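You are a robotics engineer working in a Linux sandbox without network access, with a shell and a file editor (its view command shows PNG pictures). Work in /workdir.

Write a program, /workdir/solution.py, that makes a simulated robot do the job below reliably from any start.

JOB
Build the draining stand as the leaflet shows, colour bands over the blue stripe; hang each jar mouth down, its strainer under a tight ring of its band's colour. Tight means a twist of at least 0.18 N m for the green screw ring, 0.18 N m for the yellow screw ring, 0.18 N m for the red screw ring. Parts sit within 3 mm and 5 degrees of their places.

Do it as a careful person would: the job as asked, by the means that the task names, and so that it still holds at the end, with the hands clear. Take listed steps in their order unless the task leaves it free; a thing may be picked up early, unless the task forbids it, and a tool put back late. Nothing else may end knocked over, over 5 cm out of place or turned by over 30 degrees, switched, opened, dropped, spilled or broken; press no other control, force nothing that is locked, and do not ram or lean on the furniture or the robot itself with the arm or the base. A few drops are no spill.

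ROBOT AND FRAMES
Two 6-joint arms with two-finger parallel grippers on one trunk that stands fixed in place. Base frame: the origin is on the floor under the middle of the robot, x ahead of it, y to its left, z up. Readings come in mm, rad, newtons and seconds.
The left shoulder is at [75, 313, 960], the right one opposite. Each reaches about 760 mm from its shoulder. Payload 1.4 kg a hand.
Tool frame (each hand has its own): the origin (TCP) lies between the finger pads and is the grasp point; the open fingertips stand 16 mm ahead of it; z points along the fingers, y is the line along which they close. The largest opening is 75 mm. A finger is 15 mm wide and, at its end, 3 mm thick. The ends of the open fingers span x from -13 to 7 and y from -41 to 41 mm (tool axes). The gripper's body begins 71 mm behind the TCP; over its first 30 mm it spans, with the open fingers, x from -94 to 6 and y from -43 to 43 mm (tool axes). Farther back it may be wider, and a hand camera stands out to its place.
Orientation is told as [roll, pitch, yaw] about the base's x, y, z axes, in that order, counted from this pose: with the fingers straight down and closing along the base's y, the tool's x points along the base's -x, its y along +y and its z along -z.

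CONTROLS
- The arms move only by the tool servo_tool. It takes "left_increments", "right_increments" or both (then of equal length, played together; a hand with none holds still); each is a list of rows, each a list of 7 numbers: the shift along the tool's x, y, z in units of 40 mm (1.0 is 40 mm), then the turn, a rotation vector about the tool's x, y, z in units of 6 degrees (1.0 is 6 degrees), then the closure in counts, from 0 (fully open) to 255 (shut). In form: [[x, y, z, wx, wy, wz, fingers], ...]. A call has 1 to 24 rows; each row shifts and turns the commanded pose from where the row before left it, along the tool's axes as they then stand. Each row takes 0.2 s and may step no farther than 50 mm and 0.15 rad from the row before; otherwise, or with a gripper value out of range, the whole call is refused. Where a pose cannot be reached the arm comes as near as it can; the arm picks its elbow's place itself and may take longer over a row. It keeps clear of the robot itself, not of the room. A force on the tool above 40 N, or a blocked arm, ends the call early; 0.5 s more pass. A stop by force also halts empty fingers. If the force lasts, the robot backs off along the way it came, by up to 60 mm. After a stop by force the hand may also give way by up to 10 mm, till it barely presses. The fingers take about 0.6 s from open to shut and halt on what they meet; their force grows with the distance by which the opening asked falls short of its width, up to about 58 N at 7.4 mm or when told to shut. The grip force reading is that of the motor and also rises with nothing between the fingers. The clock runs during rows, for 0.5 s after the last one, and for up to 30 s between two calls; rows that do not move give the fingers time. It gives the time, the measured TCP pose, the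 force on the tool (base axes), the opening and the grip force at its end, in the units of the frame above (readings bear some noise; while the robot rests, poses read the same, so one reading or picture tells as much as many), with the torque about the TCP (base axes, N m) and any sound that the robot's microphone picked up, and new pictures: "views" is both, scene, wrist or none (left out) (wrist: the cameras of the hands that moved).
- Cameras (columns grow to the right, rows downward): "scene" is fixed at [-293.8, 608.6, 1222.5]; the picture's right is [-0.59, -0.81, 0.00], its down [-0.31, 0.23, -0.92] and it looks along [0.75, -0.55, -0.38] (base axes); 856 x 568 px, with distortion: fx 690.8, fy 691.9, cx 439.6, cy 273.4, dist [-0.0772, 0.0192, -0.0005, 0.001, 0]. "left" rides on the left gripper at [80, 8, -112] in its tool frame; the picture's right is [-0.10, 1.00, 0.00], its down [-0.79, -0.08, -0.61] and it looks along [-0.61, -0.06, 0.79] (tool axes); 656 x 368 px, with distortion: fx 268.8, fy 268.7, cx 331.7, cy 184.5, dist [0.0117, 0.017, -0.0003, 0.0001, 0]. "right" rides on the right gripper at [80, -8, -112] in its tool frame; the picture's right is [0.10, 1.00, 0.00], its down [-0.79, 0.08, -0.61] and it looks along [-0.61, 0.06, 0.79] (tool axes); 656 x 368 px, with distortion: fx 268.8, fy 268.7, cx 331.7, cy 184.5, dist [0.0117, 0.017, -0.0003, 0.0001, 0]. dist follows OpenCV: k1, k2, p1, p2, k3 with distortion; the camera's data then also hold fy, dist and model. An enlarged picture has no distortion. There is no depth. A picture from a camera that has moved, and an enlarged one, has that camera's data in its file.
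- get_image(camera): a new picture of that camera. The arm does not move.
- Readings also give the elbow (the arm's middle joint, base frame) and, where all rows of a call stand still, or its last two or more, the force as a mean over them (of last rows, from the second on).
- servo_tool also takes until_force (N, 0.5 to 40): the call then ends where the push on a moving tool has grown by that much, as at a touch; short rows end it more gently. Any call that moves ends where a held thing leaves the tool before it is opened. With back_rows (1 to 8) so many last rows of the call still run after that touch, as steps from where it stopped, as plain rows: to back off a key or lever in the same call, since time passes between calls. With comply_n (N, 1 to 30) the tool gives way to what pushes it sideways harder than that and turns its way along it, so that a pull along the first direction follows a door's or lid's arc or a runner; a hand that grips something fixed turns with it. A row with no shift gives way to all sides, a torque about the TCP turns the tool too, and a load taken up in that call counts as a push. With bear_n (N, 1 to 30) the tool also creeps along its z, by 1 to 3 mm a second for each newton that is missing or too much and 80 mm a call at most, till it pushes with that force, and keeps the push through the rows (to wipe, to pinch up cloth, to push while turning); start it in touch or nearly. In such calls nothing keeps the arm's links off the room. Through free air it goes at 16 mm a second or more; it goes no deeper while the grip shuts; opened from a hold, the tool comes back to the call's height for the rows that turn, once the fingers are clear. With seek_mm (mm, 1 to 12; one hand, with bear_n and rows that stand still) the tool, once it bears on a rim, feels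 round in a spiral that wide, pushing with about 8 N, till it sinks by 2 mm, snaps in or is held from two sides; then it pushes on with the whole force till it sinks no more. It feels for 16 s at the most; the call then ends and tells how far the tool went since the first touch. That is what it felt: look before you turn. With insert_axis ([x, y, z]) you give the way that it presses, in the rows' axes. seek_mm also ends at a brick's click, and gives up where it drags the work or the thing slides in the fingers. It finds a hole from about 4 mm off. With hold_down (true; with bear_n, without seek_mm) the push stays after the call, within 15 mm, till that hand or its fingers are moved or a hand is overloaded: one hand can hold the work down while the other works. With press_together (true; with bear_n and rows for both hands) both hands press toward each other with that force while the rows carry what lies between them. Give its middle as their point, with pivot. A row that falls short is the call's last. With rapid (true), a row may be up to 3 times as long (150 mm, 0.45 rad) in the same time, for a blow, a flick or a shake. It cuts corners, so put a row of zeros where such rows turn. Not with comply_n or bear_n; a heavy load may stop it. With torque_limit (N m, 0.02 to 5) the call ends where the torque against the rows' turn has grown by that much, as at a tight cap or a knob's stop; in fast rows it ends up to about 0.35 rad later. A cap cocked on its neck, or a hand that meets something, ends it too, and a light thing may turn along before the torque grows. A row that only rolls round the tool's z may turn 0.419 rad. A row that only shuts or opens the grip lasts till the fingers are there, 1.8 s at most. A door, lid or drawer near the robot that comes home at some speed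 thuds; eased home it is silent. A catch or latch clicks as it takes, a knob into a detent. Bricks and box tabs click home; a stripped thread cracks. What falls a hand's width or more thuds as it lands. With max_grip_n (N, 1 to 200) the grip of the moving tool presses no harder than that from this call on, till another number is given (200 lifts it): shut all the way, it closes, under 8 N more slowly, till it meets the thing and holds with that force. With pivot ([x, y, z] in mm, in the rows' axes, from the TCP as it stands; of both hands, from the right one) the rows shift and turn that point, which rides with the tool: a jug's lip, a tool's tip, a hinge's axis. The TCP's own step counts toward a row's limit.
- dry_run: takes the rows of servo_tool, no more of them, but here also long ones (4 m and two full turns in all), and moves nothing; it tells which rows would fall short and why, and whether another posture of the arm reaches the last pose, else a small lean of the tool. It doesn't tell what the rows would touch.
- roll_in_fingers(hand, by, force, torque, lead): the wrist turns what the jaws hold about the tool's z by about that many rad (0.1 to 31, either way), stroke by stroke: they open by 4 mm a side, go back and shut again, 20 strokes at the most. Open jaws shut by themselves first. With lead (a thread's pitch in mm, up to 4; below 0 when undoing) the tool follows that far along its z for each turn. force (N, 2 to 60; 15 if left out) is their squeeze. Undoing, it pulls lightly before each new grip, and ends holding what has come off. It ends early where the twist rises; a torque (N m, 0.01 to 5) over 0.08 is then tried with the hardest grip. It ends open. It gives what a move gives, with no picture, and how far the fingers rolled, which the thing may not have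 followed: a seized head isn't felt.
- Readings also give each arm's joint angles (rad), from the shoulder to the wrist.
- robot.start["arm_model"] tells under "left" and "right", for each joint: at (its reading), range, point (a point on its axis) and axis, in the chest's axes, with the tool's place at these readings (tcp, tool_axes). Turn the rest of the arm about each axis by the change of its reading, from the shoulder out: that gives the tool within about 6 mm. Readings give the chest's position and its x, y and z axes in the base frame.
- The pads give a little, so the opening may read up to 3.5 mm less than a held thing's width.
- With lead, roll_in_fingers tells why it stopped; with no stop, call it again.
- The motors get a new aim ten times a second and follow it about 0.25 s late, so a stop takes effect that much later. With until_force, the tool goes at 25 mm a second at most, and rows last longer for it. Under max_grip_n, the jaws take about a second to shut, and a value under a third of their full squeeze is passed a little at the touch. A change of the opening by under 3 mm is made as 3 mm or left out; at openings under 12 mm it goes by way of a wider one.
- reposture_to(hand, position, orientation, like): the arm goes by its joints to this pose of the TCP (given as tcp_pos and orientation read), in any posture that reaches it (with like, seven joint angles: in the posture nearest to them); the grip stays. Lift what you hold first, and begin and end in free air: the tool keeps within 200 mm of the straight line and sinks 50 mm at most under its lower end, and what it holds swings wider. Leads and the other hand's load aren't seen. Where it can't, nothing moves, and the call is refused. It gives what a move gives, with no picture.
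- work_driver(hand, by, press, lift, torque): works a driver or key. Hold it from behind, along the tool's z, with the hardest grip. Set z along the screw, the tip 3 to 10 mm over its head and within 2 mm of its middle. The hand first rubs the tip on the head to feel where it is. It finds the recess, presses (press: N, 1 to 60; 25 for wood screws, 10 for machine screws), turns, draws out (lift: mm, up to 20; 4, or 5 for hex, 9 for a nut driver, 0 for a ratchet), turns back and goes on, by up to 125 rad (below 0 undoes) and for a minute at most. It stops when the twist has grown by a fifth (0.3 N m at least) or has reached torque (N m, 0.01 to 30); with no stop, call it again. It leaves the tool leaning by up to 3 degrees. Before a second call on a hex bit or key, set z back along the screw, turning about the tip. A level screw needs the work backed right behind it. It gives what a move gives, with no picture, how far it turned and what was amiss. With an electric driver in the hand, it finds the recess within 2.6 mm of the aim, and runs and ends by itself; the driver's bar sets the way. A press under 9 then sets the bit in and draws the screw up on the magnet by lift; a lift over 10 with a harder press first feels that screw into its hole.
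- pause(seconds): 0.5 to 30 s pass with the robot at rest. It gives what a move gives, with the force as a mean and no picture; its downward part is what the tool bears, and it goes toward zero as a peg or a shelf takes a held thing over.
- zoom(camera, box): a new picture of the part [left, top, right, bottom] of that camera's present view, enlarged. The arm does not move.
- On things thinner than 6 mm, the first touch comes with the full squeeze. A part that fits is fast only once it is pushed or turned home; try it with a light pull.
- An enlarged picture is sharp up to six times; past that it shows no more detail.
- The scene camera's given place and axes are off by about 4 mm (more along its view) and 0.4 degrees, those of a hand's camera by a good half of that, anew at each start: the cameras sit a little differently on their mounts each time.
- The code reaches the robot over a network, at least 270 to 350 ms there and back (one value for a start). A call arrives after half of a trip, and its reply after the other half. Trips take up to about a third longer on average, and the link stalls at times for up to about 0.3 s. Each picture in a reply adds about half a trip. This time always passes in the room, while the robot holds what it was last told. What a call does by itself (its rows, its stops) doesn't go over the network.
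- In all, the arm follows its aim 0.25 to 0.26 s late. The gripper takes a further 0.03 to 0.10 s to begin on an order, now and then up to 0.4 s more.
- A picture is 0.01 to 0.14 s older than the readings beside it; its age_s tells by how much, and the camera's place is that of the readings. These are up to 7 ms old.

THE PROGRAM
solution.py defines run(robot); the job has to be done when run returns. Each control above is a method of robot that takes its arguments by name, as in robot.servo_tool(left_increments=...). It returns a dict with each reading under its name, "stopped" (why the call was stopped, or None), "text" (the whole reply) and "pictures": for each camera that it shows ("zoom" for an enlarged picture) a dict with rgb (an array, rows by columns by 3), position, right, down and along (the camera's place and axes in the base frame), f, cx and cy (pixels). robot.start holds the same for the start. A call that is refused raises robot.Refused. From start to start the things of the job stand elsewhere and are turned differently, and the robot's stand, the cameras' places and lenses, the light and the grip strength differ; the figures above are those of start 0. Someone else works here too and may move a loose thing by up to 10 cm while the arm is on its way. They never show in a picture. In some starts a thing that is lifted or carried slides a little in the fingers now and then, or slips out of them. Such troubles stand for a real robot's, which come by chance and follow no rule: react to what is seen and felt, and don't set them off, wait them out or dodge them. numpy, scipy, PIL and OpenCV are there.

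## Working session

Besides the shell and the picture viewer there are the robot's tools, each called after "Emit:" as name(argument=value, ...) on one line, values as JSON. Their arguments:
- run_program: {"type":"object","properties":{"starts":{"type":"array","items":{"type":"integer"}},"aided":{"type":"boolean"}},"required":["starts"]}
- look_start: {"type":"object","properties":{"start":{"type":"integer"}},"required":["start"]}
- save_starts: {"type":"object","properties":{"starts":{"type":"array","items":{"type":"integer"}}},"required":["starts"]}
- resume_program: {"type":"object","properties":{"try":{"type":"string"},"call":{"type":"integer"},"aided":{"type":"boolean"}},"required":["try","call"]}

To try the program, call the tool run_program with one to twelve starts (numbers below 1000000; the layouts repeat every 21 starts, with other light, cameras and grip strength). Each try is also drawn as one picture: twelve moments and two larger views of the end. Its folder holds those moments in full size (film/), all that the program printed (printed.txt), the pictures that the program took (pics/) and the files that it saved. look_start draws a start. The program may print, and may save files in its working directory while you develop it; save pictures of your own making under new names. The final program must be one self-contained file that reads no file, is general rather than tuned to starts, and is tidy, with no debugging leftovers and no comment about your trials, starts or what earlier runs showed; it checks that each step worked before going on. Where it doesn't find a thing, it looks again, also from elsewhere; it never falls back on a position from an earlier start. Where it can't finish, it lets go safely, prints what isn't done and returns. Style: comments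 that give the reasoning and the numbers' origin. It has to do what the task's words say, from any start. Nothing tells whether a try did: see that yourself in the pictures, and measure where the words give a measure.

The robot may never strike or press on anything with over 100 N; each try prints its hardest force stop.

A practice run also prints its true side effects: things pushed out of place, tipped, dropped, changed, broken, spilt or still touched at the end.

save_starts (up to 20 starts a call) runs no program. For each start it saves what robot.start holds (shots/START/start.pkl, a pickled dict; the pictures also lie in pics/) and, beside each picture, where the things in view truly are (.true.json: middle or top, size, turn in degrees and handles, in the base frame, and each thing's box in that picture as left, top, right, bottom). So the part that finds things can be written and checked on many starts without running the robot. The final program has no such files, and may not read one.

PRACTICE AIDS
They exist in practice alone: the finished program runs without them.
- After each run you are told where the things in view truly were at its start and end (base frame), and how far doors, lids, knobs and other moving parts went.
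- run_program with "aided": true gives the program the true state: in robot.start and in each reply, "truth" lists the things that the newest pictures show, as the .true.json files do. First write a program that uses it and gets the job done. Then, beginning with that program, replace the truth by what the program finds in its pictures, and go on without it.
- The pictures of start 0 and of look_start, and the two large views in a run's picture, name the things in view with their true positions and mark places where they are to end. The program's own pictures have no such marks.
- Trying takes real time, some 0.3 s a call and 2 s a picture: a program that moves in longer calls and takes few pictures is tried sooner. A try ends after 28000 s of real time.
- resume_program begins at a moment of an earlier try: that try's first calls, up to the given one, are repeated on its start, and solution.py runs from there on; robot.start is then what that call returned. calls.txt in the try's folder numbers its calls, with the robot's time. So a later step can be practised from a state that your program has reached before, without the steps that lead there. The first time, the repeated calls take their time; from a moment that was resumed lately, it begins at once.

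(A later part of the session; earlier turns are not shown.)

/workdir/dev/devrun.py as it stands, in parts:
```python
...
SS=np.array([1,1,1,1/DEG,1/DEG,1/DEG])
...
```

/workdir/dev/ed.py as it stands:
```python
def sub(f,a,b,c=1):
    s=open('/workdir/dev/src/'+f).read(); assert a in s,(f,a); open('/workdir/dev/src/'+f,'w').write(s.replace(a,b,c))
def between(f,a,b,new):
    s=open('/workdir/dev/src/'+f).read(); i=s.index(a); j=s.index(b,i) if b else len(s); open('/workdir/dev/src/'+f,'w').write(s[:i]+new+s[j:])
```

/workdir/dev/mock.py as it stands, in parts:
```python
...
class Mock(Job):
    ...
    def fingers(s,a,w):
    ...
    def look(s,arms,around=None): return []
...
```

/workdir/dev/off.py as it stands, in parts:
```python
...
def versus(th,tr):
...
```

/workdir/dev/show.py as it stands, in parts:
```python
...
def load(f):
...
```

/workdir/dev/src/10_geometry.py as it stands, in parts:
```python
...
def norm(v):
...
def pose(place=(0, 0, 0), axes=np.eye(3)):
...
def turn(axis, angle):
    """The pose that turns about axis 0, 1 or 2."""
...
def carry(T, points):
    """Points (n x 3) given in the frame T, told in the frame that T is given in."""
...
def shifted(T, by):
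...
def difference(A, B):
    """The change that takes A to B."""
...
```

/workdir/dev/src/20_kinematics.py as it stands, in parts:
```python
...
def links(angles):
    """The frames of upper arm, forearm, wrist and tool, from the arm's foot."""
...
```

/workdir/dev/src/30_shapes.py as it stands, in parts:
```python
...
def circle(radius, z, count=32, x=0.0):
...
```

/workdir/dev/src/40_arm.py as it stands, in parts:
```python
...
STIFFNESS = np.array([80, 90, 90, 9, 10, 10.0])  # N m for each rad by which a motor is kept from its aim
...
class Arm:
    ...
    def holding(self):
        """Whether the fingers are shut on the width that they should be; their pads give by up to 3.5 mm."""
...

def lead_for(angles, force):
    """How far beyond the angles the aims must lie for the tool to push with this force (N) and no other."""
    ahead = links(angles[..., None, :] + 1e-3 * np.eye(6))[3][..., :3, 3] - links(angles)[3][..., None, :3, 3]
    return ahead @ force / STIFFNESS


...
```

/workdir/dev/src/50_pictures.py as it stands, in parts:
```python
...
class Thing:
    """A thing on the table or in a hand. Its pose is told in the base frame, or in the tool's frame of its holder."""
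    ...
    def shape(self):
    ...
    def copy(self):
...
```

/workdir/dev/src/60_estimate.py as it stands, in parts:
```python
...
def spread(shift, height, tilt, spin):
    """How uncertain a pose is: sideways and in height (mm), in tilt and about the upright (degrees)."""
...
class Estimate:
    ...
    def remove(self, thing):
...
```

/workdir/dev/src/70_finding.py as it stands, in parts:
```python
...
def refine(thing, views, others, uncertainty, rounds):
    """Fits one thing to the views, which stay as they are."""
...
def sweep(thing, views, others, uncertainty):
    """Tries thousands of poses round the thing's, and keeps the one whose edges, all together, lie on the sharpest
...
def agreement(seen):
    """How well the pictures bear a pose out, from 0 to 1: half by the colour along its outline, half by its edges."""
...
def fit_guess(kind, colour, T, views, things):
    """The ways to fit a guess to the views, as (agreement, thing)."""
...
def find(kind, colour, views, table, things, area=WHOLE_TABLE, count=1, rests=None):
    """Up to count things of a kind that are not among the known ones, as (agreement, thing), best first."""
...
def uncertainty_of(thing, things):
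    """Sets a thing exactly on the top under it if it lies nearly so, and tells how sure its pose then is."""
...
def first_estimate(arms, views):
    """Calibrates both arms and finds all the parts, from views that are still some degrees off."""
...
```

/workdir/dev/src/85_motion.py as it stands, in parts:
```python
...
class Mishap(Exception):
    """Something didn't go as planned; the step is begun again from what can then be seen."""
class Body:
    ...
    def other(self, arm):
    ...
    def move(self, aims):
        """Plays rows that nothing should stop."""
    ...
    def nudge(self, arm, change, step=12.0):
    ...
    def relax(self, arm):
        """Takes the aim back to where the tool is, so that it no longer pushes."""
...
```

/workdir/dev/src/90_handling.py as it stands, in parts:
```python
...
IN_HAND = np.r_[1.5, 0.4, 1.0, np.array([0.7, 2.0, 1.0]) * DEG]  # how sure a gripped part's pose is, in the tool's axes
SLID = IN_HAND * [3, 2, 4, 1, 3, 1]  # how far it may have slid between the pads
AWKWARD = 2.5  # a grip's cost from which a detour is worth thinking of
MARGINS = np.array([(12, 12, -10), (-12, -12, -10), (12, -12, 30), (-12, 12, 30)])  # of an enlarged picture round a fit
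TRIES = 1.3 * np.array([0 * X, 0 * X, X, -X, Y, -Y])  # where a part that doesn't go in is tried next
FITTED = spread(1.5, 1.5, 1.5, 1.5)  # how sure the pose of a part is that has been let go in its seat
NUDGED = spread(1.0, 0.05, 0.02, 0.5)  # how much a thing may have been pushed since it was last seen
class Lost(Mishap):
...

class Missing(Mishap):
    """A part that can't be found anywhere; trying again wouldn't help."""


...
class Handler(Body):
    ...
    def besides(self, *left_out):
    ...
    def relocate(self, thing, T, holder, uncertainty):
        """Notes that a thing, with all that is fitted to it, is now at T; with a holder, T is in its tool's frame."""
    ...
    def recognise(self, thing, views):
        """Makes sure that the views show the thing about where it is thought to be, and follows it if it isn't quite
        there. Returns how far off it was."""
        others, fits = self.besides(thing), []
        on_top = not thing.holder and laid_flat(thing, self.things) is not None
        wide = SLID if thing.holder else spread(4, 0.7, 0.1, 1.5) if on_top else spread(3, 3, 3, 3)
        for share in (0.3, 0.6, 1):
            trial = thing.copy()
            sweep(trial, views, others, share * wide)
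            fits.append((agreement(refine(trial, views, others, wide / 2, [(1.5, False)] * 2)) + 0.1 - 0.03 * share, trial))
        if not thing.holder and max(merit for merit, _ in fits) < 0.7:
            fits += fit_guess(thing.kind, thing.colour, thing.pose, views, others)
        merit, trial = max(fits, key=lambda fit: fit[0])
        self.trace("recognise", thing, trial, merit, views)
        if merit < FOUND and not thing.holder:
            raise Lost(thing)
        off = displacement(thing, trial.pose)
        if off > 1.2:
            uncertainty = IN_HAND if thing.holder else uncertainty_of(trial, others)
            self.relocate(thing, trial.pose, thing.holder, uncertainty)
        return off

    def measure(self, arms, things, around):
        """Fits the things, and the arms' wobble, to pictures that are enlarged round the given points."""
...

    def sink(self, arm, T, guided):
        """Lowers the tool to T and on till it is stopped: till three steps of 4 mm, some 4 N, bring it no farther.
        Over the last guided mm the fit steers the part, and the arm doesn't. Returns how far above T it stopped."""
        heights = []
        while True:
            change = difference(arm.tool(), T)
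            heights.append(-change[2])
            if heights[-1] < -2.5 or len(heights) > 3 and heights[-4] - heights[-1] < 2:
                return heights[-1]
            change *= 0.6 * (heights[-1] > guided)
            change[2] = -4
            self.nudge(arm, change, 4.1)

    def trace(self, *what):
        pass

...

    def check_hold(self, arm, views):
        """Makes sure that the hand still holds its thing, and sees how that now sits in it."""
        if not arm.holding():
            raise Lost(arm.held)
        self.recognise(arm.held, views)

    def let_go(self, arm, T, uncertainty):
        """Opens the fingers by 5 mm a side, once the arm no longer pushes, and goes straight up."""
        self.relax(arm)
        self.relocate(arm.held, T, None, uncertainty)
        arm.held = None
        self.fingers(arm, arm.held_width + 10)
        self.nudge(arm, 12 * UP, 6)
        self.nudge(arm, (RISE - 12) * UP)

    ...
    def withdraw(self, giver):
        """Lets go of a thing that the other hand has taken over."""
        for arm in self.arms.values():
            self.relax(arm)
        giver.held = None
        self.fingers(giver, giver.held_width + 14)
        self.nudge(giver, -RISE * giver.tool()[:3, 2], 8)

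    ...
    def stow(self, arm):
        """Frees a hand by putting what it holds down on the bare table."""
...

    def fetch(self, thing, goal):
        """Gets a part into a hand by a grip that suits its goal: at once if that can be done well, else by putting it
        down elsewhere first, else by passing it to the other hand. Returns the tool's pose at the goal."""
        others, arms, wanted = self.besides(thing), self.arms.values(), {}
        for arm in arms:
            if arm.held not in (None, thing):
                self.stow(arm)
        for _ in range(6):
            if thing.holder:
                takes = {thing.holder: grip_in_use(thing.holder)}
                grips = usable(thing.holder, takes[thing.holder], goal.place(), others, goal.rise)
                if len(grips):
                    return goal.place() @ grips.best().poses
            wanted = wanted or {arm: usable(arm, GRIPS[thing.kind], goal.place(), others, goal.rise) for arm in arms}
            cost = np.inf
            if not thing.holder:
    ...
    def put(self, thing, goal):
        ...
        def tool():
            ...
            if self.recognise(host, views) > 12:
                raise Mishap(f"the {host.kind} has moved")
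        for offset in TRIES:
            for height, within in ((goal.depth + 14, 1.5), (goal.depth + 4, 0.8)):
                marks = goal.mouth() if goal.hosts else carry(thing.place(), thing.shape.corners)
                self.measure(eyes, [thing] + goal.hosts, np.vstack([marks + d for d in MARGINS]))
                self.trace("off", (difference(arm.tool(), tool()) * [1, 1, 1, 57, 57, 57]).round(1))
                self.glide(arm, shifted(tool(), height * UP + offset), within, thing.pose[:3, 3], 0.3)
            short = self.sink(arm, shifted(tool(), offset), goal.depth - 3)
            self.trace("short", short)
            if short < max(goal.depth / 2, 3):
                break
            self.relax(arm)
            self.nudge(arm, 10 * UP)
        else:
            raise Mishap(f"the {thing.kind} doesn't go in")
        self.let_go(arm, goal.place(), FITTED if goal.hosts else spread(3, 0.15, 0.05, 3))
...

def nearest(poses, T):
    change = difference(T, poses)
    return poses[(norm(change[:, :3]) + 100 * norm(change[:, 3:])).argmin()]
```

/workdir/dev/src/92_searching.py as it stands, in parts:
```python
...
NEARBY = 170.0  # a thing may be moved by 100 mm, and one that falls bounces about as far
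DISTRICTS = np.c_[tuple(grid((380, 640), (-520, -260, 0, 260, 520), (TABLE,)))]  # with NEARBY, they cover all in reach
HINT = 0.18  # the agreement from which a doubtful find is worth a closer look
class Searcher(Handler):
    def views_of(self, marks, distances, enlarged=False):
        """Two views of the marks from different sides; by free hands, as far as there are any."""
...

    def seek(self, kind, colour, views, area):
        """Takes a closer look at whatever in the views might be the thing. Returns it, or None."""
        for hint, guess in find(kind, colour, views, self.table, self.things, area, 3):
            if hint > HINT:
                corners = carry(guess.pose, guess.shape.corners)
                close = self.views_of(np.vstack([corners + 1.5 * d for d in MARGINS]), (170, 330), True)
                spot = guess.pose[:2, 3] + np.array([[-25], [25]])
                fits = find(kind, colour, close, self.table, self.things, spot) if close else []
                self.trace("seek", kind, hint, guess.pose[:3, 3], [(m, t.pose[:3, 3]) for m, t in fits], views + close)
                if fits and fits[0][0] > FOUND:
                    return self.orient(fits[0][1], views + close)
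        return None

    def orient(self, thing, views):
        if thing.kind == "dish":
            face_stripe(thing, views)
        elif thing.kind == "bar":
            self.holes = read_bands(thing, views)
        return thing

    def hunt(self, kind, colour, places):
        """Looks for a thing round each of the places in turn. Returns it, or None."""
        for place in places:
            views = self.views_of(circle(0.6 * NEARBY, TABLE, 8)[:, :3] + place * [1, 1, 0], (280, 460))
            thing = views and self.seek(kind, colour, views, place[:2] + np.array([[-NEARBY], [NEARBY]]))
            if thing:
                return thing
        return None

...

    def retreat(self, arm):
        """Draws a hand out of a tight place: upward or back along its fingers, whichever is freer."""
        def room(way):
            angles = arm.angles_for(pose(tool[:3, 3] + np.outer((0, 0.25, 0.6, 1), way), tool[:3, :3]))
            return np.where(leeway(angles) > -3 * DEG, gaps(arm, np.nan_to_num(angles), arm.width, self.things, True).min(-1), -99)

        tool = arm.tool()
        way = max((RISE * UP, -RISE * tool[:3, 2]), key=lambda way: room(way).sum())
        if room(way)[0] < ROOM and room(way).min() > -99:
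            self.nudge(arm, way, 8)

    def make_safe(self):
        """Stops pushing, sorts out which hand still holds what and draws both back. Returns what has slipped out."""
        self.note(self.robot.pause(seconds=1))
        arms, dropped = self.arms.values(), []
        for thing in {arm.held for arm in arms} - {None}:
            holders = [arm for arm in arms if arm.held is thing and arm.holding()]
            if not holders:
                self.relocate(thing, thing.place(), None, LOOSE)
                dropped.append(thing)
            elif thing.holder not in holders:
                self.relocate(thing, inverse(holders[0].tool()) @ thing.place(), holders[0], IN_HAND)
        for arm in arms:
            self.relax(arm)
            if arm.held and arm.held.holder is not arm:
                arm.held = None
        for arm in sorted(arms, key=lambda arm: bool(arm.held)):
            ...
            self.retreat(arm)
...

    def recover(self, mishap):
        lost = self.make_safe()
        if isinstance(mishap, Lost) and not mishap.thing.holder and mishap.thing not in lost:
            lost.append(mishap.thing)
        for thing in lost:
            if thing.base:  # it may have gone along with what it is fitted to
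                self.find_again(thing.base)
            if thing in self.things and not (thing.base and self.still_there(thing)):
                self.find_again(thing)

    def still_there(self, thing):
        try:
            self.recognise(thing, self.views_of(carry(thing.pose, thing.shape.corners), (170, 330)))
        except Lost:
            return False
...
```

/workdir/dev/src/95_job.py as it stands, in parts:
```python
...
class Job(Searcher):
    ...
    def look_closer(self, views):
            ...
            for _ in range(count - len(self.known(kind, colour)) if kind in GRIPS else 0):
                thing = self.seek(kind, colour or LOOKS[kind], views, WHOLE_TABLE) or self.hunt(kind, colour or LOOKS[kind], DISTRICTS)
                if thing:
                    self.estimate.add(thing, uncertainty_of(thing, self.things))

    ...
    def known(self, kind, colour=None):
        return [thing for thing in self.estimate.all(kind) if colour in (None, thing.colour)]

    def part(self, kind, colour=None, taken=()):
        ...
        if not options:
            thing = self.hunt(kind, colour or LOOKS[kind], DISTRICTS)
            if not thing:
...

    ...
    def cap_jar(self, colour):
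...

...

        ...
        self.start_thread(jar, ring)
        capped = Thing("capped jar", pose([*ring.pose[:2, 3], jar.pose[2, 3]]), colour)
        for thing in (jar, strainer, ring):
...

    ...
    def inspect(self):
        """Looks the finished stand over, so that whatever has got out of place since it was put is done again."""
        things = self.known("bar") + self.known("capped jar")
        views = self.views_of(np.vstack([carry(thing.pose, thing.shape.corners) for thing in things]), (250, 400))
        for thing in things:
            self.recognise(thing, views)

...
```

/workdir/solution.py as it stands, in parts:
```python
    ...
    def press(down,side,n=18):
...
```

```bash
cd /workdir/dev; cat > t_hint.py <<'E'
from off import *
import lib
for s in map(int,sys.argv[1:]):
    arms,views,tr=load(s); t0=time.time(); est,table=first_estimate(arms,views); pickle.dump((est,table,tr),open(f"est/{s}.pkl","wb"))
    A=[];B=[]
    for th in est.things:
        if th.kind in('dish','bar','board','ring'):
            t=min((t for t in tr if t['kind']==th.kind),key=lambda t:norm(th.pose[:3,3]-t['centre'])); A.append(th.pose[:2,3]); B.append(t['centre'][:2])
    A,B=np.array(A)@[1,1j],np.array(B)@[1,1j]; r=((B-B.mean())*np.conj(A-A.mean())).sum(); r/=abs(r); d=B.mean()-r*A.mean(); G=pose([d.real,d.imag,0])@turn(2,np.angle(r))
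    def vs(th):
        v=versus(Thing(th.kind,G@th.pose),tr); return '' if v[0]<3 and v[1]<4 else '[%.0f %.0f%s]'%v
    o=''
    for kind,colour,count in PARTS:
        k=[t for t in est.all(kind) if colour in(None,t.colour)]
        o+=''.join(' %s%.0f%s'%(kind[:4],100*t.merit,vs(t)) for t in k if vs(t) and kind not in('cloth','leaflet'))
        if len(k)<count:
            o+=' | %d %s missing:'%(count-len(k),kind)
            if kind in GRIPS: o+=','.join('%.0f%s'%(100*m,vs(t)) for m,t in find(kind,colour or LOOKS[kind],views,table,est.things,WHOLE_TABLE,3))
    print(s,'%.0fs'%(time.time()-t0),o,flush=True)
E
(python t_hint.py 0 2 4 6 8 10 12 14 16 18 20 > h1.txt 2>&1 &) ; (python t_hint.py 1 3 5 7 9 11 13 15 17 19 > h2.txt 2>&1 &); sleep 3
cat > e2.py <<'E'
from ed import *
sub('40_arm.py','''def lead_for(angles, force):
    """How far beyond the angles the aims must lie for the tool to push with this force (N) and no other."""
    ahead = links(angles[..., None, :] + 1e-3 * np.eye(6))[3][..., :3, 3] - links(angles)[3][..., None, :3, 3]
    return ahead @ force / STIFFNESS''','''def lead_for(angles, force, point=(0, 0, 0)):
    """How far beyond the angles the aims must lie for a point of the tool to push with this force (N) and no other."""
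    ahead = (links(angles[..., None, :] + 1e-3 * np.eye(6))[3] - links(angles)[3][..., None, :, :]) @ np.r_[point, 1]
    return (ahead[..., :3] * force[..., None, :]).sum(-1) / STIFFNESS''')
between('90_handling.py','    def sink(self','    def trace(self','''    def press(self, arm, sideways):
        """Bears straight down on the held part with 4 N, while a side force of so many N circles round three times.
        That lets it slide in where friction holds it on a chamfer."""
        k = np.arange(18)
        side = sideways * np.minimum(np.minimum(k, k[::-1]) / 3, 1)
        forces = np.c_[side * np.cos(k * np.pi / 3), side * np.sin(k * np.pi / 3), np.full(len(k), -4)]
        self.move({arm: arm.angles + lead_for(arm.angles, forces, arm.held.pose[:3, 3])})

    def sink(self, arm, T, depth):
        """Lowers the tool to T, or till it is stopped. Over the last depth mm the fit steers the part, and the arm
        doesn't. Returns how far above T it ended."""
        heights, wiggles = [], [1, 2] if depth else []
        while True:
            change = difference(arm.tool(), T)
            heights.append(-change[2])
            steps = 2 if heights[-1] < depth + 3 else 3  # in free air, too, a sticking joint may swallow two steps
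            if heights[-1] < 0.5:
                return heights[-1]
            if len(heights) > steps and heights[-1 - steps] - heights[-1] < 1.5:
                if heights[-1] < SEATED or heights[-1] > depth + 3 or not wiggles:
                    return heights[-1]
                self.press(arm, wiggles.pop(0))
                if -difference(arm.tool(), T)[2] < heights[-1] - 2:
                    heights = []
            else:
                change *= 0.6 * (heights[-1] > depth - 1)
                change[2] = -4
                self.nudge(arm, change, 4.1)

''')
sub('90_handling.py','FITTED = spread','SEATED = 4.5  # a part that stops less than this above its seat is let go; a strainer does, as the tips meet the rim\nFITTED = spread')
sub('90_handling.py','''class Missing(Mishap):''','''class Stuck(Mishap):
    """The held part doesn't go into its seat, so it may not be held as it is thought to be."""


class Missing(Mishap):''')
between('90_handling.py','''        if not thing.holder and max(merit for merit''','''        merit, trial = max(fits''','''        best = max(merit for merit, _ in fits)
        if not thing.holder and best < 0.7:
            fits += fit_guess(thing.kind, thing.colour, thing.pose, views, others)
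        elif best < 0.55:  # it may have swivelled between the pads
            for angle in np.r_[-90:-10:15, 15:100:15] * DEG:
                trial = thing.copy()
                trial.pose = pose(TIPS) @ turn(1, angle) @ pose(-TIPS) @ thing.pose
                sweep(trial, views, others, wide)
                fits.append((agreement(refine(trial, views, others, wide / 2, [(1.5, False)] * 2)) - 0.05, trial))
''')
sub('90_handling.py','SLID = IN_HAND','TIPS = np.array([2.0, 0, 10])  # about where the pads touch a part\nSLID = IN_HAND')
between('90_handling.py','''    def check_hold(''','''    def let_go''','''    def check_hold(self, arm, views):
        """Makes sure that the hand still holds its thing much as it did, and sees just how."""
        if not arm.holding():
            raise Lost(arm.held)
        if self.recognise(arm.held, views) > 15:
            raise Mishap(f"the {arm.held.kind} has slid in the fingers")

''')
between('90_handling.py','''            short = self.sink(''','''def nearest(''','''            short = self.sink(arm, shifted(tool(), offset), goal.depth)
            self.trace("short", short)
            if short < max(goal.depth / 2, SEATED) or not goal.hosts:
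                break
            self.relax(arm)
            self.nudge(arm, 10 * UP)
        else:
            raise Stuck(f"the {thing.kind} doesn't go in")
        self.let_go(arm, goal.place(), FITTED if goal.hosts else spread(3, 0.15, 0.05, 3))
        thing.base = (goal.hosts[0].base or goal.hosts[0]) if goal.hosts else None
        views = self.look(eyes)
        if self.recognise(thing, views) > 3 and thing.base:  # it may have taken its base along
            self.recognise(thing.base, views)
            self.recognise(thing, views)
        self.measure(eyes, [thing], carry(thing.pose, thing.shape.corners))
        self.trace("placed", (difference(thing.pose, goal.place()) * [1, 1, 1, 57, 57, 57]).round(1))


''')
between('92_searching.py','    def seek(self','    def orient','''    def seek(self, kind, colour, views, area, known):
        """Takes a closer look at whatever in the views, besides the known things, might be the one that is wanted.
        Returns it, or None."""
        for hint, guess in find(kind, colour, views, self.table, known, area, 3):
            if hint > HINT:
                corners = carry(guess.pose, guess.shape.corners)
                close = self.views_of(np.vstack([corners + 1.5 * d for d in MARGINS]), (170, 330), True)
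                spot = guess.pose[:2, 3] + np.array([[-25], [25]])
                fits = find(kind, colour, close, self.table, known, spot) if close else []
                self.trace("seek", kind, hint, guess.pose[:3, 3], [(m, t.pose[:3, 3]) for m, t in fits], views + close)
                if fits and fits[0][0] > FOUND:
                    return self.orient(fits[0][1], views + close)
        return None

''')
between('92_searching.py','    def hunt(self','    def retreat','''    def hunt(self, kind, colour, places, known):
        """Looks for a thing round each of the places in turn. Returns it, or None."""
        for place in places:
            views = self.views_of(circle(0.6 * NEARBY, TABLE, 8)[:, :3] + place * [1, 1, 0], (280, 460))
            thing = views and self.seek(kind, colour, views, place[:2] + np.array([[-NEARBY], [NEARBY]]), known)
            if thing:
                return thing
        return None

    def find_again(self, thing):
        """Looks for a thing, first round its last place, which the arms keep clear of meanwhile. If it stays lost it
        is forgotten, with all that was fitted to it."""
        whole, last = [thing] + [part for part in self.things if part.base is thing], thing.pose[:3, 3]
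        places = [last, *DISTRICTS[np.argsort(norm(DISTRICTS - last))[:4]]]
        found = self.hunt(thing.kind, thing.colour, places, self.besides(*whole))
        if found:
            thing.base = None
            self.relocate(thing, found.pose, None, uncertainty_of(found, self.besides(*whole)))
        elif thing.kind != "dish":  # it can't have gone far, and is only hard to see with the stand on it
            for part in whole:
                self.estimate.remove(part)

''')
sub('92_searching.py','''                self.relocate(thing, thing.place(), None, LOOSE)
''','''                self.relocate(thing, pose([*thing.place()[:2, 3], TABLE], thing.place()[:3, :3]), None, LOOSE)
''')
between('92_searching.py','    def recover(self','    def still_there','''    def recover(self, mishap):
        for thing in self.make_safe():
            self.find_again(thing)
        if isinstance(mishap, Stuck):
            self.free_hands()
        thing = mishap.thing if isinstance(mishap, Lost) else None
        if thing in self.things and not thing.holder and not self.still_there(thing):
            if thing.base and not self.still_there(thing.base):  # it may have gone along with what it is fitted to
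                self.find_again(thing.base)
                if thing not in self.things or self.still_there(thing):
                    return
            self.find_again(thing)

''')
sub('90_handling.py','''    def fetch(self, thing, goal):''','''    def free_hands(self, but=None):
        for arm in self.arms.values():
            if arm.held not in (None, but):
                self.stow(arm)

    def fetch(self, thing, goal):''')
sub('90_handling.py','''        for arm in arms:
            if arm.held not in (None, thing):
                self.stow(arm)
        for _ in range(6):''','''        self.free_hands(but=thing)
        for _ in range(6):''')
sub('95_job.py','''        for arm in self.arms.values():
            if arm.held:
                self.stow(arm)
        for arm in self.arms.values():
            self.fingers(arm, WIDEST)''','''        self.free_hands()
        for arm in self.arms.values():
            self.fingers(arm, WIDEST)''')
sub('95_job.py','''                thing = self.seek(kind, colour or LOOKS[kind], views, WHOLE_TABLE) or self.hunt(kind, colour or LOOKS[kind], DISTRICTS)
''','''                look = colour or LOOKS[kind]
                thing = self.seek(kind, look, views, WHOLE_TABLE, self.things) or self.hunt(kind, look, DISTRICTS, self.things)
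''')
sub('95_job.py','thing = self.hunt(kind, colour or LOOKS[kind], DISTRICTS)','thing = self.hunt(kind, colour or LOOKS[kind], DISTRICTS, self.things)')
sub('95_job.py','if colour in (None, thing.colour)]','if not colour or colour in thing.colour]')
sub('95_job.py','jar.pose[2, 3]]), colour)','jar.pose[2, 3]]), colour + " jade")')
sub('95_job.py','''        things = self.known("bar") + self.known("capped jar")
        views = self.views_of(np.vstack([carry(thing.pose, thing.shape.corners) for thing in things]), (250, 400))
        for thing in things:
            self.recognise(thing, views)''','''        things = [thing for thing in self.known("bar") + self.known("capped jar") if thing.base]
        if things:
            views = self.views_of(np.vstack([carry(thing.pose, thing.shape.corners) for thing in things]), (250, 400))
            for thing in things:
                self.recognise(thing, views)''')
E
python e2.py; cat > t4.py <<'E'
from show import *
import glob,re
class W(Handler):
    def __init__(s,est): s.estimate=est
    def trace(s,what,thing,trial,merit,views): s.out=(merit,trial)
for f in sorted(glob.glob('/workdir/runs/019_start[1237]/r*cap.pkl')):
    views,(t,),est,table=load(f)
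    for x in est.things:
        if x.kind=='capped jar' and 'jade' not in x.colour: x.colour+=' jade'
    w=W(est); p=t.pose.copy(); t0=time.time()
    try: w.recognise(t,views)
    except Lost: pass
    print(f[-20:-7],'held' if t.holder else 'hung',len(views),'%.2f'%w.out[0],(difference(p,w.out[1].pose)*SS).round(1),'%.1fs'%(time.time()-t0))
E
python t4.py | awk 'NR%2==0 || /hung/'
```

```text
_start1/r0366 held 2 0.60 [ 0.3  0.1 -0.1 -0.1  0.2 -0.1] 0.2s
_start1/r0432 hung 2 0.57 [ 1.7  0.3 -0.3  0.9 -0.5 -0.7] 0.4s
_start1/r0617 held 2 0.68 [-0.3  0.1  0.6 -0.  -0.   0.3] 0.2s
_start1/r0673 held 2 0.57 [ 0.3  0.1 -0.   0.1  0.3 -0. ] 0.2s
_start1/r0702 hung 2 0.63 [ 1.6  0.3 -1.3  1.  -0.6  0.3] 0.3s
_start1/r0886 held 1 0.66 [ 1.  -0.5 -1.9  0.3  0.4 -0.2] 0.1s
_start1/r0933 held 2 0.76 [-1.3  0.  -1.6 -0.1  0.6 -0.5] 0.1s
_start1/r0962 hung 2 0.65 [ 1.4  0.1 -0.8  0.1  0.1  0.1] 0.3s
_start1/r0972 hung 2 0.59 [ 0.7 -0.6  0.  -0.5 -0.7  0.1] 0.3s
_start2/r0321 held 2 0.63 [ 0.1  0.2  0.  -0.   0.1  0. ] 0.3s
_start2/r0398 hung 2 0.51 [ 1.3 -0.2 -0.3  0.8 -0.3 -0.3] 0.4s
_start3/r0533 held 2 0.70 [ 0.4 -0.2 -2.   0.1 -0.  -0. ] 0.2s
_start3/r0602 hung 2 0.63 [ 1.9  0.7 -1.6  0.6 -0.4 -0.7] 0.3s
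_start3/r0789 held 2 0.63 [-0.4  0.   0.5 -0.  -0.2 -0. ] 0.3s
_start3/r0859 hung 2 0.57 [ 0.7  0.3 -0.4  1.2 -0.5 -0.6] 0.3s
_start7/r0433 held 2 0.66 [-0.1  0.  -0.6  0.1 -0.3  0.1] 0.2s
_start7/r0509 hung 2 0.69 [ 2.2 -0.1 -1.4  0.5 -0.3  0.1] 0.3s
_start7/r0872 held 2 0.72 [-0.5 -0.1  0.6 -0.  -0.1  0.1] 0.2s
_start7/r0951 hung 2 0.64 [ 1.1  1.1 -0.5  1.5  0.  -1. ] 0.3s
_start7/r1142 held 2 0.75 [ 0.2 -0.1 -0.1 -0.  -0.  -0. ] 0.2s
_start7/r1202 held 2 0.74 [-0.3  0.6 -2.8  0.1  0.4 -0.1] 0.1s
_start7/r1231 hung 2 0.69 [ 2.1 -0.6  0.3  0.3 -0.9  0.9] 0.3s
_start7/r1241 hung 2 0.64 [ 1.8  0.4 -1.6  0.1  0.1  0.6] 0.3s
```

```bash
cd /workdir/dev; python - <<'E'
from ed import *
sub('90_handling.py','''        self.measure(eyes, [thing], carry(thing.pose, thing.shape.corners))
        self.trace("placed"''','''        self.measure(eyes, [thing] + goal.hosts, np.vstack([carry(thing.pose, thing.shape.corners) + d for d in MARGINS]))
        self.trace("placed"''')
E
sleep 420; cat h1.txt h2.txt | sort -n
```

```text
0 41s  jar66[4 0] | 1 jar missing:46[4 0T90],25[43 0T90],23[46 67T90] stra81[3 0] stra71[4 0]
1 37s 
2 37s  | 1 jar missing:51,18[43 90],16[57 0] stra63[346 17T26]
3 41s  jar58[5 0] | 1 jar missing:41[5 1T65],22[50 25T65],20[55 25T65] stra82[5 0] | 1 strainer missing:38[872 0],37[876 0],36[881 0]
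4 35s 
5 33s  jar67[3 0] jar53[3 0T90] stra77[5 0] stra73[4 0]
6 37s  leg50[3 3] leg50[4 2] stra75[4 0] | 1 strainer missing:47[137 27],40[10 4T32]
7 37s  | 1 strainer missing:38[774 0],36[7 29T29],35[781 0]
8 32s  boar86[4 0] jar64[4 0] jar62[3 0] stra88[3 0] stra86[4 0]
9 38s  | 1 jar missing:40,22[44 75T90] stra75[93 10]
10 33s  stra76[3 0]
11 36s  boar89[3 0] jar60[4 0] | 1 strainer missing:40[173 151T29],39[8 29T29],38[940 0]
12 35s  | 1 jar missing:39 stra52[358 4]
13 39s  boar99[4 0] jar64[3 0] | 1 jar missing:46[3 3T90],18[57 90T90],18[36 74T90] | 1 strainer missing:64[349 12],41[11 144T36],22[475 36T36]
14 35s  boar90[5 0] ring76[3 0] leg56[3 4] jar61[6 0] jar54[6 0T11] | 1 jar missing:42[9 3T90],26[50 80T90],25[65 0T90] stra85[5 0] stra81[5 0] stra72[4 0]
15 33s 
16 36s  jar62[5 0] | 2 strainer missing:51[2 5T42],40[874 29T29],37[878 42T42]
17 33s 
18 33s 
19 33s 
20 36s  | 1 jar missing:51[4 0T90],25[37 82T90],25[61 7T90]
```

```bash
cd /workdir/dev; wc -l src/*; cat src/70_finding.py
```

```text
   103 src/10_geometry.py
    61 src/20_kinematics.py
   236 src/30_shapes.py
   108 src/40_arm.py
   262 src/50_pictures.py
   113 src/60_estimate.py
   270 src/70_finding.py
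   261 src/80_planning.py
   136 src/85_motion.py
   410 src/90_handling.py
   122 src/92_searching.py
   318 src/95_job.py
  2400 total

# ----------------------------------------------------------------------------------------------------------------
# Finding things. All views vote on where a colour lies over the table; the thing's cross-section is slid over
# these votes, and the best guesses are then fitted to the pictures' edges.
# ----------------------------------------------------------------------------------------------------------------

WHOLE_TABLE = ((170, -700), (930, 760))  # what lies beyond, neither arm can reach
LOOKS = {"board": "blue", "leaflet": "white", "cloth": "white", "dish": "white", "bar": "wood", "leg": "wood",
         "jar": "jade", "strainer": "steel"}
LEVEL, LOOSE = spread(20, 0.2, 0.1, 20), spread(20, 12, 25, 25)  # lying flat on a known top, or anyhow
VIEW_DOUBT = spread(0.7, 0.7, 0.3, 0.3)  # what a single view may be off by


def ground(things, points):
    """Height of the table, board or dish floor under the points."""
    height = np.full(np.shape(points)[:-1], TABLE)
    for thing in things:
        if thing.kind in ("board", "dish"):
            inside = (np.abs((points[..., :2] - thing.pose[:2, 3]) @ thing.pose[:2, :2]) < thing.shape.corners.max(0)[:2])
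            height = np.where(inside.all(-1), TABLE + (BOARD if thing.kind == "board" else DISH_FLOOR), height)
    return height


def votes(views, colour, points, screens=()):
    """The share of the views that see the colour at each point. Near views count most, and none counts where it shows
    one of the screens."""
    yes, seen = 0, 0.05
    for view in views:
        pixels = view.project(points)
        weight = view.within(pixels) * np.minimum(1, 400 / norm(points - view.camera[:3, 3])) ** 2
        yes = yes + weight * view.sample(pixels, colour, screens)
        seen = seen + weight * view.sample(pixels, "lit", screens)
    return (yes / seen).astype(np.float32)


def table_top(views):
    """The table's outline: the least rectangle round all that shows its colour."""
    xs, ys = np.arange(100, 1150, 8.0), np.arange(-900, 1000, 8.0)
    points = np.stack(np.broadcast_arrays(xs[:, None], ys, TABLE), -1)
    bare = np.maximum(votes(views, "table", points), votes(views, "blue", points + BOARD * UP)) > 0.6
    _, labels, stats, _ = cv2.connectedComponentsWithStats(cv2.morphologyEx(bare.astype(np.uint8), cv2.MORPH_OPEN,
                                                                            np.ones((4, 4))))
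    bare &= (labels > 0) & (stats[labels, cv2.CC_STAT_AREA] > 300)
    corners = cv2.boxPoints(cv2.minAreaRect(points[bare][:, :2].astype(np.float32)))
    return Convex([(x, y, z) for x, y in corners for z in (-1e4, 1e4)])


def lookalikes(colour, things):
    """Those of the things on the table that could be mistaken for one of this colour."""
    colours = set(colour.replace("steel", "steel white").split())
    return [thing for thing in things if thing.colour and not thing.holder and colours & set(thing.colour.split())]


def guesses(kind, colour, views, table, things, area, count, rests=None):
    """Up to count poses for each way of lying, as (score, pose), best first."""
    shape = SHAPES[kind]
    cell = np.clip(shape.radius / 12, 3, 10)
    border = shape.radius + 4 * cell
    xs, ys = (np.arange(a - border, b + border, cell) for a, b in zip(*area))
    flat = np.stack(np.broadcast_arrays(xs[:, None], ys, 0.0), -1)
    floor = ground([] if kind in ("board", "dish", "leaflet") else things, flat)
    on_table = table.distance(flat) < 0
    steps = cell * np.arange(-int(border / cell), int(border / cell) + 1)
    screens = lookalikes(colour, things)
    found = []
    for rest in rests or shape.rests:
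        level = flat + (floor + rest.level)[..., None] * UP
        share = votes(views, colour, level, screens) * on_table
        patch = np.stack(np.broadcast_arrays(steps[:, None], steps, rest.level), -1)
        spins = np.arange(0, rest.period + 1e-6, max(4 * DEG, 1.5 * cell / shape.radius))
        scores = []
        for spin in spins:
            section = local(turn(2, spin) @ rest.pose, patch)
            inside = np.any([body.distance(section) < 0.2 for body in shape.coloured], 0).astype(np.float32)
            rim = cv2.dilate(inside, cv2.getStructuringElement(cv2.MORPH_ELLIPSE, (7, 7))) - inside
            scores.append(cv2.filter2D(share, -1, inside / inside.sum() - 0.7 * rim / rim.sum()))
        score, best_spin = np.max(scores, 0), spins[np.argmax(scores, 0)]
        score[((flat[..., :2] < area[0]) | (flat[..., :2] > area[1])).any(-1) | ~on_table] = 0
        for other in things:
            if other.holder is None:
                score[other.distance(level) < 2] = 0
        for _ in range(count):
            at = np.unravel_index(score.argmax(), score.shape)
            if score[at] > 0.1:
                found.append((score[at], pose(flat[at] + floor[at] * UP) @ turn(2, best_spin[at]) @ rest.pose))
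            score[norm(flat - flat[at]) < 0.9 * shape.radius] = 0
    return sorted(found, key=lambda guess: -guess[0])


def refine(thing, views, others, uncertainty, rounds):
    """Fits one thing to the views, which stay as they are."""
    start, seen = thing.pose, []
    for seen in searches(views, [thing], others, rounds):
        for share in (1 / 2, 1 / 3):
            H = np.diag(uncertainty ** -2.0)
            pull = -H @ difference(start, thing.pose)
            for sighting in seen:
                (H6, pull6), axes = sighting.equations(share, VIEW_DOUBT), sighting.axes()
                H, pull = H + axes.T @ H6 @ axes, pull + axes.T @ pull6
            thing.pose = nudged(thing.pose, np.linalg.solve(H, pull))
    return seen


def sweep(thing, views, others, uncertainty):
    """Tries thousands of poses round the thing's, and keeps the one whose edges, all together, lie on the sharpest
    steps. Edge by edge, a fit would slip onto a neighbouring one, as on the dish's narrow rim."""
    seen = [sighting.steps(uncertainty) for sighting in sightings(views, [thing], others)]
    if seen:
        sharpness, rows = (np.vstack(part) for part in zip(*seen))
        last, best, random = sharpness.shape[1] - 1, np.zeros(6), np.random.default_rng(0)
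        for share in (1, 0.6, 0.35, 0.2, 0.1):
            changes = best + share * uncertainty * random.normal(size=(1000, 6))
            places = np.clip((changes @ rows.T + last / 2).round().astype(int), 0, last)
            score = cv2.GaussianBlur(sharpness, (9, 1), 1.5 * share)[np.arange(len(rows)), places].mean(1)
            best = changes[(score - 0.004 * norm(changes / uncertainty) ** 2).argmax()]
        thing.pose = nudged(thing.pose, best)


class Fix:
    """Where one view by itself puts a thing. It takes a sighting's place in the joint estimate."""

    def __init__(self, sighting, others, uncertainty):
        self.view, self.thing, self.axes = sighting.view, sighting.thing, sighting.axes
        trial, others = self.thing.copy(), [other for other in others if other is not self.thing]
        sweep(trial, [self.view], others, uncertainty)
        self.seen = refine(trial, [self.view], others, uncertainty, [(1, False), (0.6, False)])
        self.sureness = sum((seen.equations(1 / 3, MODEL_DOUBT)[0] for seen in self.seen), np.zeros((6, 6)))
        self.pose = inverse(self.view.camera) @ trial.seen_from(self.view)

    def equations(self, *_):
        """A fix that is more than five times its own error from what all else says counts less and less."""
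        miss = difference(self.thing.seen_from(self.view), self.view.camera @ self.pose)
        H = self.sureness / (1 + miss @ self.sureness @ miss / 25)
        return H, H @ miss


def agreement(seen):
    """How well the pictures bear a pose out, from 0 to 1: half by the colour along its outline, half by its edges."""
    contrast = np.concatenate([np.zeros(3)] + [s.contrast() for s in seen])
    hits = np.concatenate([np.zeros(3)] + [s.misses() < s.reach / 2.5 for s in seen])
    return (contrast.mean() + hits.mean()) / 2


def best_views(thing, views, others, count):
    """The views that show the most of the thing from the nearest."""
    seen = sightings(views, [thing], others)
    worth = [len(s.edges) * np.median(norm(s.locate()[3])) for s in seen]
    return [seen[i].view for i in np.argsort(worth)[::-1][:count]]


def laid_flat(thing, things):
    """The thing's pose set exactly on the top under it, if it lies nearly so; else None."""
    floor = ground([other for other in things if other is not thing], thing.pose[:3, 3])
    for rest in thing.shape.rests:
        up = thing.pose[:3, :3] @ rest.pose[2, :3]
        if thing.shape.round and rest.period:
            up = unit(UP - thing.pose[:3, 2] * thing.pose[2, 2])
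        rise = floor + rest.pose[2, 3] - thing.pose[2, 3]
        if angle_between(up, UP) < 5 * DEG and abs(rise) < 2.5:
            return nudged(thing.pose, np.r_[0, 0, rise, cross(up, UP)])
    return None


def fit_guess(kind, colour, T, views, things):
    """The ways to fit a guess to the views, as (agreement, thing)."""
    shape = SHAPES[kind]
    reach = max(10, shape.radius / 5)
    rounds = [(reach, True), (reach, True), (reach / 2, True), (reach / 3, True), (3, False), (1.5, False)]
    usual = abs(T[2, 2] - 1) < 1e-6
    near = best_views(Thing(kind, T, colour), views, things, 6)
    # A cross-section hardly tells a lying part's two ends apart, nor a board's length from its width.
    spins = (0, 90) if kind == "board" else (0, 180) if abs(T[2, 2]) < 0.5 else (0,)
    fits = []
    for spin in spins:
        thing = Thing(kind, nudged(T, np.r_[0, 0, 0, 0, 0, spin * DEG]), colour)
        merit = agreement(refine(thing, near, things, LEVEL, rounds))
        # The usual way of lying wins a close call, and lying flat wins over leaning on something.
        fits.append((merit + 0.05 * usual, thing))
        if shape.round and merit > 0.12:
            thing = Thing(kind, thing.pose, colour)
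            merit = agreement(refine(thing, near, things, LOOSE, rounds[:2] + rounds))
            fits.append((merit + 0.05 * usual - 0.06, thing))
    return fits


def find(kind, colour, views, table, things, area=WHOLE_TABLE, count=1, rests=None):
    """Up to count things of a kind that are not among the known ones, as (agreement, thing), best first."""
    options = guesses(kind, colour, views, table, things, area, count + 1, rests)
    if kind == "cloth":  # it has no edges to fit
        return [(1.0, Thing(kind, T, colour)) for _, T in options[:1]]
    fits = [fit for score, T in options if score > 0.4 * options[:count][-1][0]
            for fit in fit_guess(kind, colour, T, views, things)]
    found, taken = [], lookalikes(colour, things)
    for merit, thing in sorted(fits, key=lambda fit: -fit[0]):
        if all(other.distance(thing.pose[:3, 3]) > 0 and norm(other.pose[:3, 3] - thing.pose[:3, 3]) > 28 for other in taken):
            found.append((merit, thing))
            taken.append(thing)
    return found[:count]


def uncertainty_of(thing, things):
    """Sets a thing exactly on the top under it if it lies nearly so, and tells how sure its pose then is."""
    flat = laid_flat(thing, things)
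    if flat is None:
        return spread(5, 3, 6, 6)
    thing.pose = flat
    return spread(5, 0.15, 0.05, 5)


PARTS = [("board", None, 2), ("dish", None, 1), ("bar", None, 1), *[("ring", colour, 1) for colour in BANDS],
         ("leg", None, 2), ("leaflet", None, 1), ("cloth", None, 1), ("jar", None, 3), ("strainer", None, 3)]
# The agreement that a true find passes and a chance one doesn't: from nearby, and from as far as the survey looks.
FOUND, SURE = 0.38, 0.5


def first_estimate(arms, views):
    """Calibrates both arms and finds all the parts, from views that are still some degrees off."""
    table, rough = table_top(views), Estimate(arms)
    for kind, colour, _ in PARTS:
        if kind in ("dish", "bar", "board", "ring"):
            colour = colour or LOOKS[kind]
            options = guesses(kind, colour, views, table, [], WHOLE_TABLE, 1, SHAPES[kind].rests[:1])
            if options:
                rough.add(Thing(kind, options[0][1], colour), spread(25, 6 if kind in ("bar", "ring") else 0.1, 0.1, 10))
    rough.adjust(views, searches(views, rough.things, rough.things, [(r, True) for r in (60, 45, 34, 25, 18, 13, 10, 7, 5, 4)]))
    for _ in range(2):
        table, estimate = table_top(views), Estimate(arms)
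        add_missing(estimate, views, table, PARTS[:7])
        rounds = [(10, True), (7, True), (5, True), (4, False), (2.5, False), (1.5, False)]
        estimate.adjust(views, searches(views, estimate.things, estimate.things, rounds))
    add_missing(estimate, views, table, PARTS)
    estimate.adjust(views, searches(views, estimate.things, estimate.things, [(3, False), (2, False), (1.5, False)]))
    return estimate, table


def add_missing(estimate, views, table, parts):
    for kind, colour, count in parts:
        colour = colour or LOOKS[kind]
        missing = count - sum(thing.colour == colour for thing in estimate.all(kind))
        rests = SHAPES[kind].rests[:None if SHAPES[kind].round else 1]  # legs and bar come in their holders
        for merit, thing in find(kind, colour, views, table, estimate.things, WHOLE_TABLE, missing, rests) if missing else ():
            thing.merit = merit
            if merit > (SURE if thing.shape.round else FOUND):
                estimate.add(thing, uncertainty_of(thing, estimate.things))


def face_stripe(dish, views):
    """Turns the dish's frame so that its stripe, a dark patch 60 mm long on one outer wall, lies toward -y."""
    evidence = 0
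    for side, view in itertools.product((-1, 1), views):
        wall = carry(dish.pose, np.array([(x, side * 54.0, 7) for x in (-20, 0, 20, -60, -45, 45, 60)]))
        pixels, toward = view.project(wall), unit(view.camera[:3, 3] - wall[1])
        if side * dish.pose[:3, 1] @ toward > 0.3 and view.within(pixels).all() and not view.hands_hide(wall).any():
            brightness = tints(view.sample(pixels[None]))[0, :, 0]
            evidence -= side * np.clip(np.median(brightness[3:]) - np.median(brightness[:3]) - 0.3, -0.2, 0.6)
    if evidence < 0:
        dish.pose = dish.pose @ turn(2, np.pi)


def read_bands(bar, views):
    """Turns the bar's frame so that its bands lie toward -y, and tells the place of each colour's hole along it."""
    patch = np.c_[tuple(grid((-7, 0, 7), (-35.5, -33), (BAR_HALF,)))]
    points = np.stack([patch + x * X for x in HOLES])
    readings = []
    for T in (bar.pose, bar.pose @ turn(2, np.pi)):
        shares = {colour: votes(views, colour, carry(T, points)).mean(-1) for colour in BANDS}
        for order in itertools.permutations(BANDS):
            readings.append((sum(shares[colour][i] for i, colour in enumerate(order)), T, order))
    _, bar.pose, order = max(readings, key=lambda reading: reading[0])
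    return dict(zip(order, HOLES))
```

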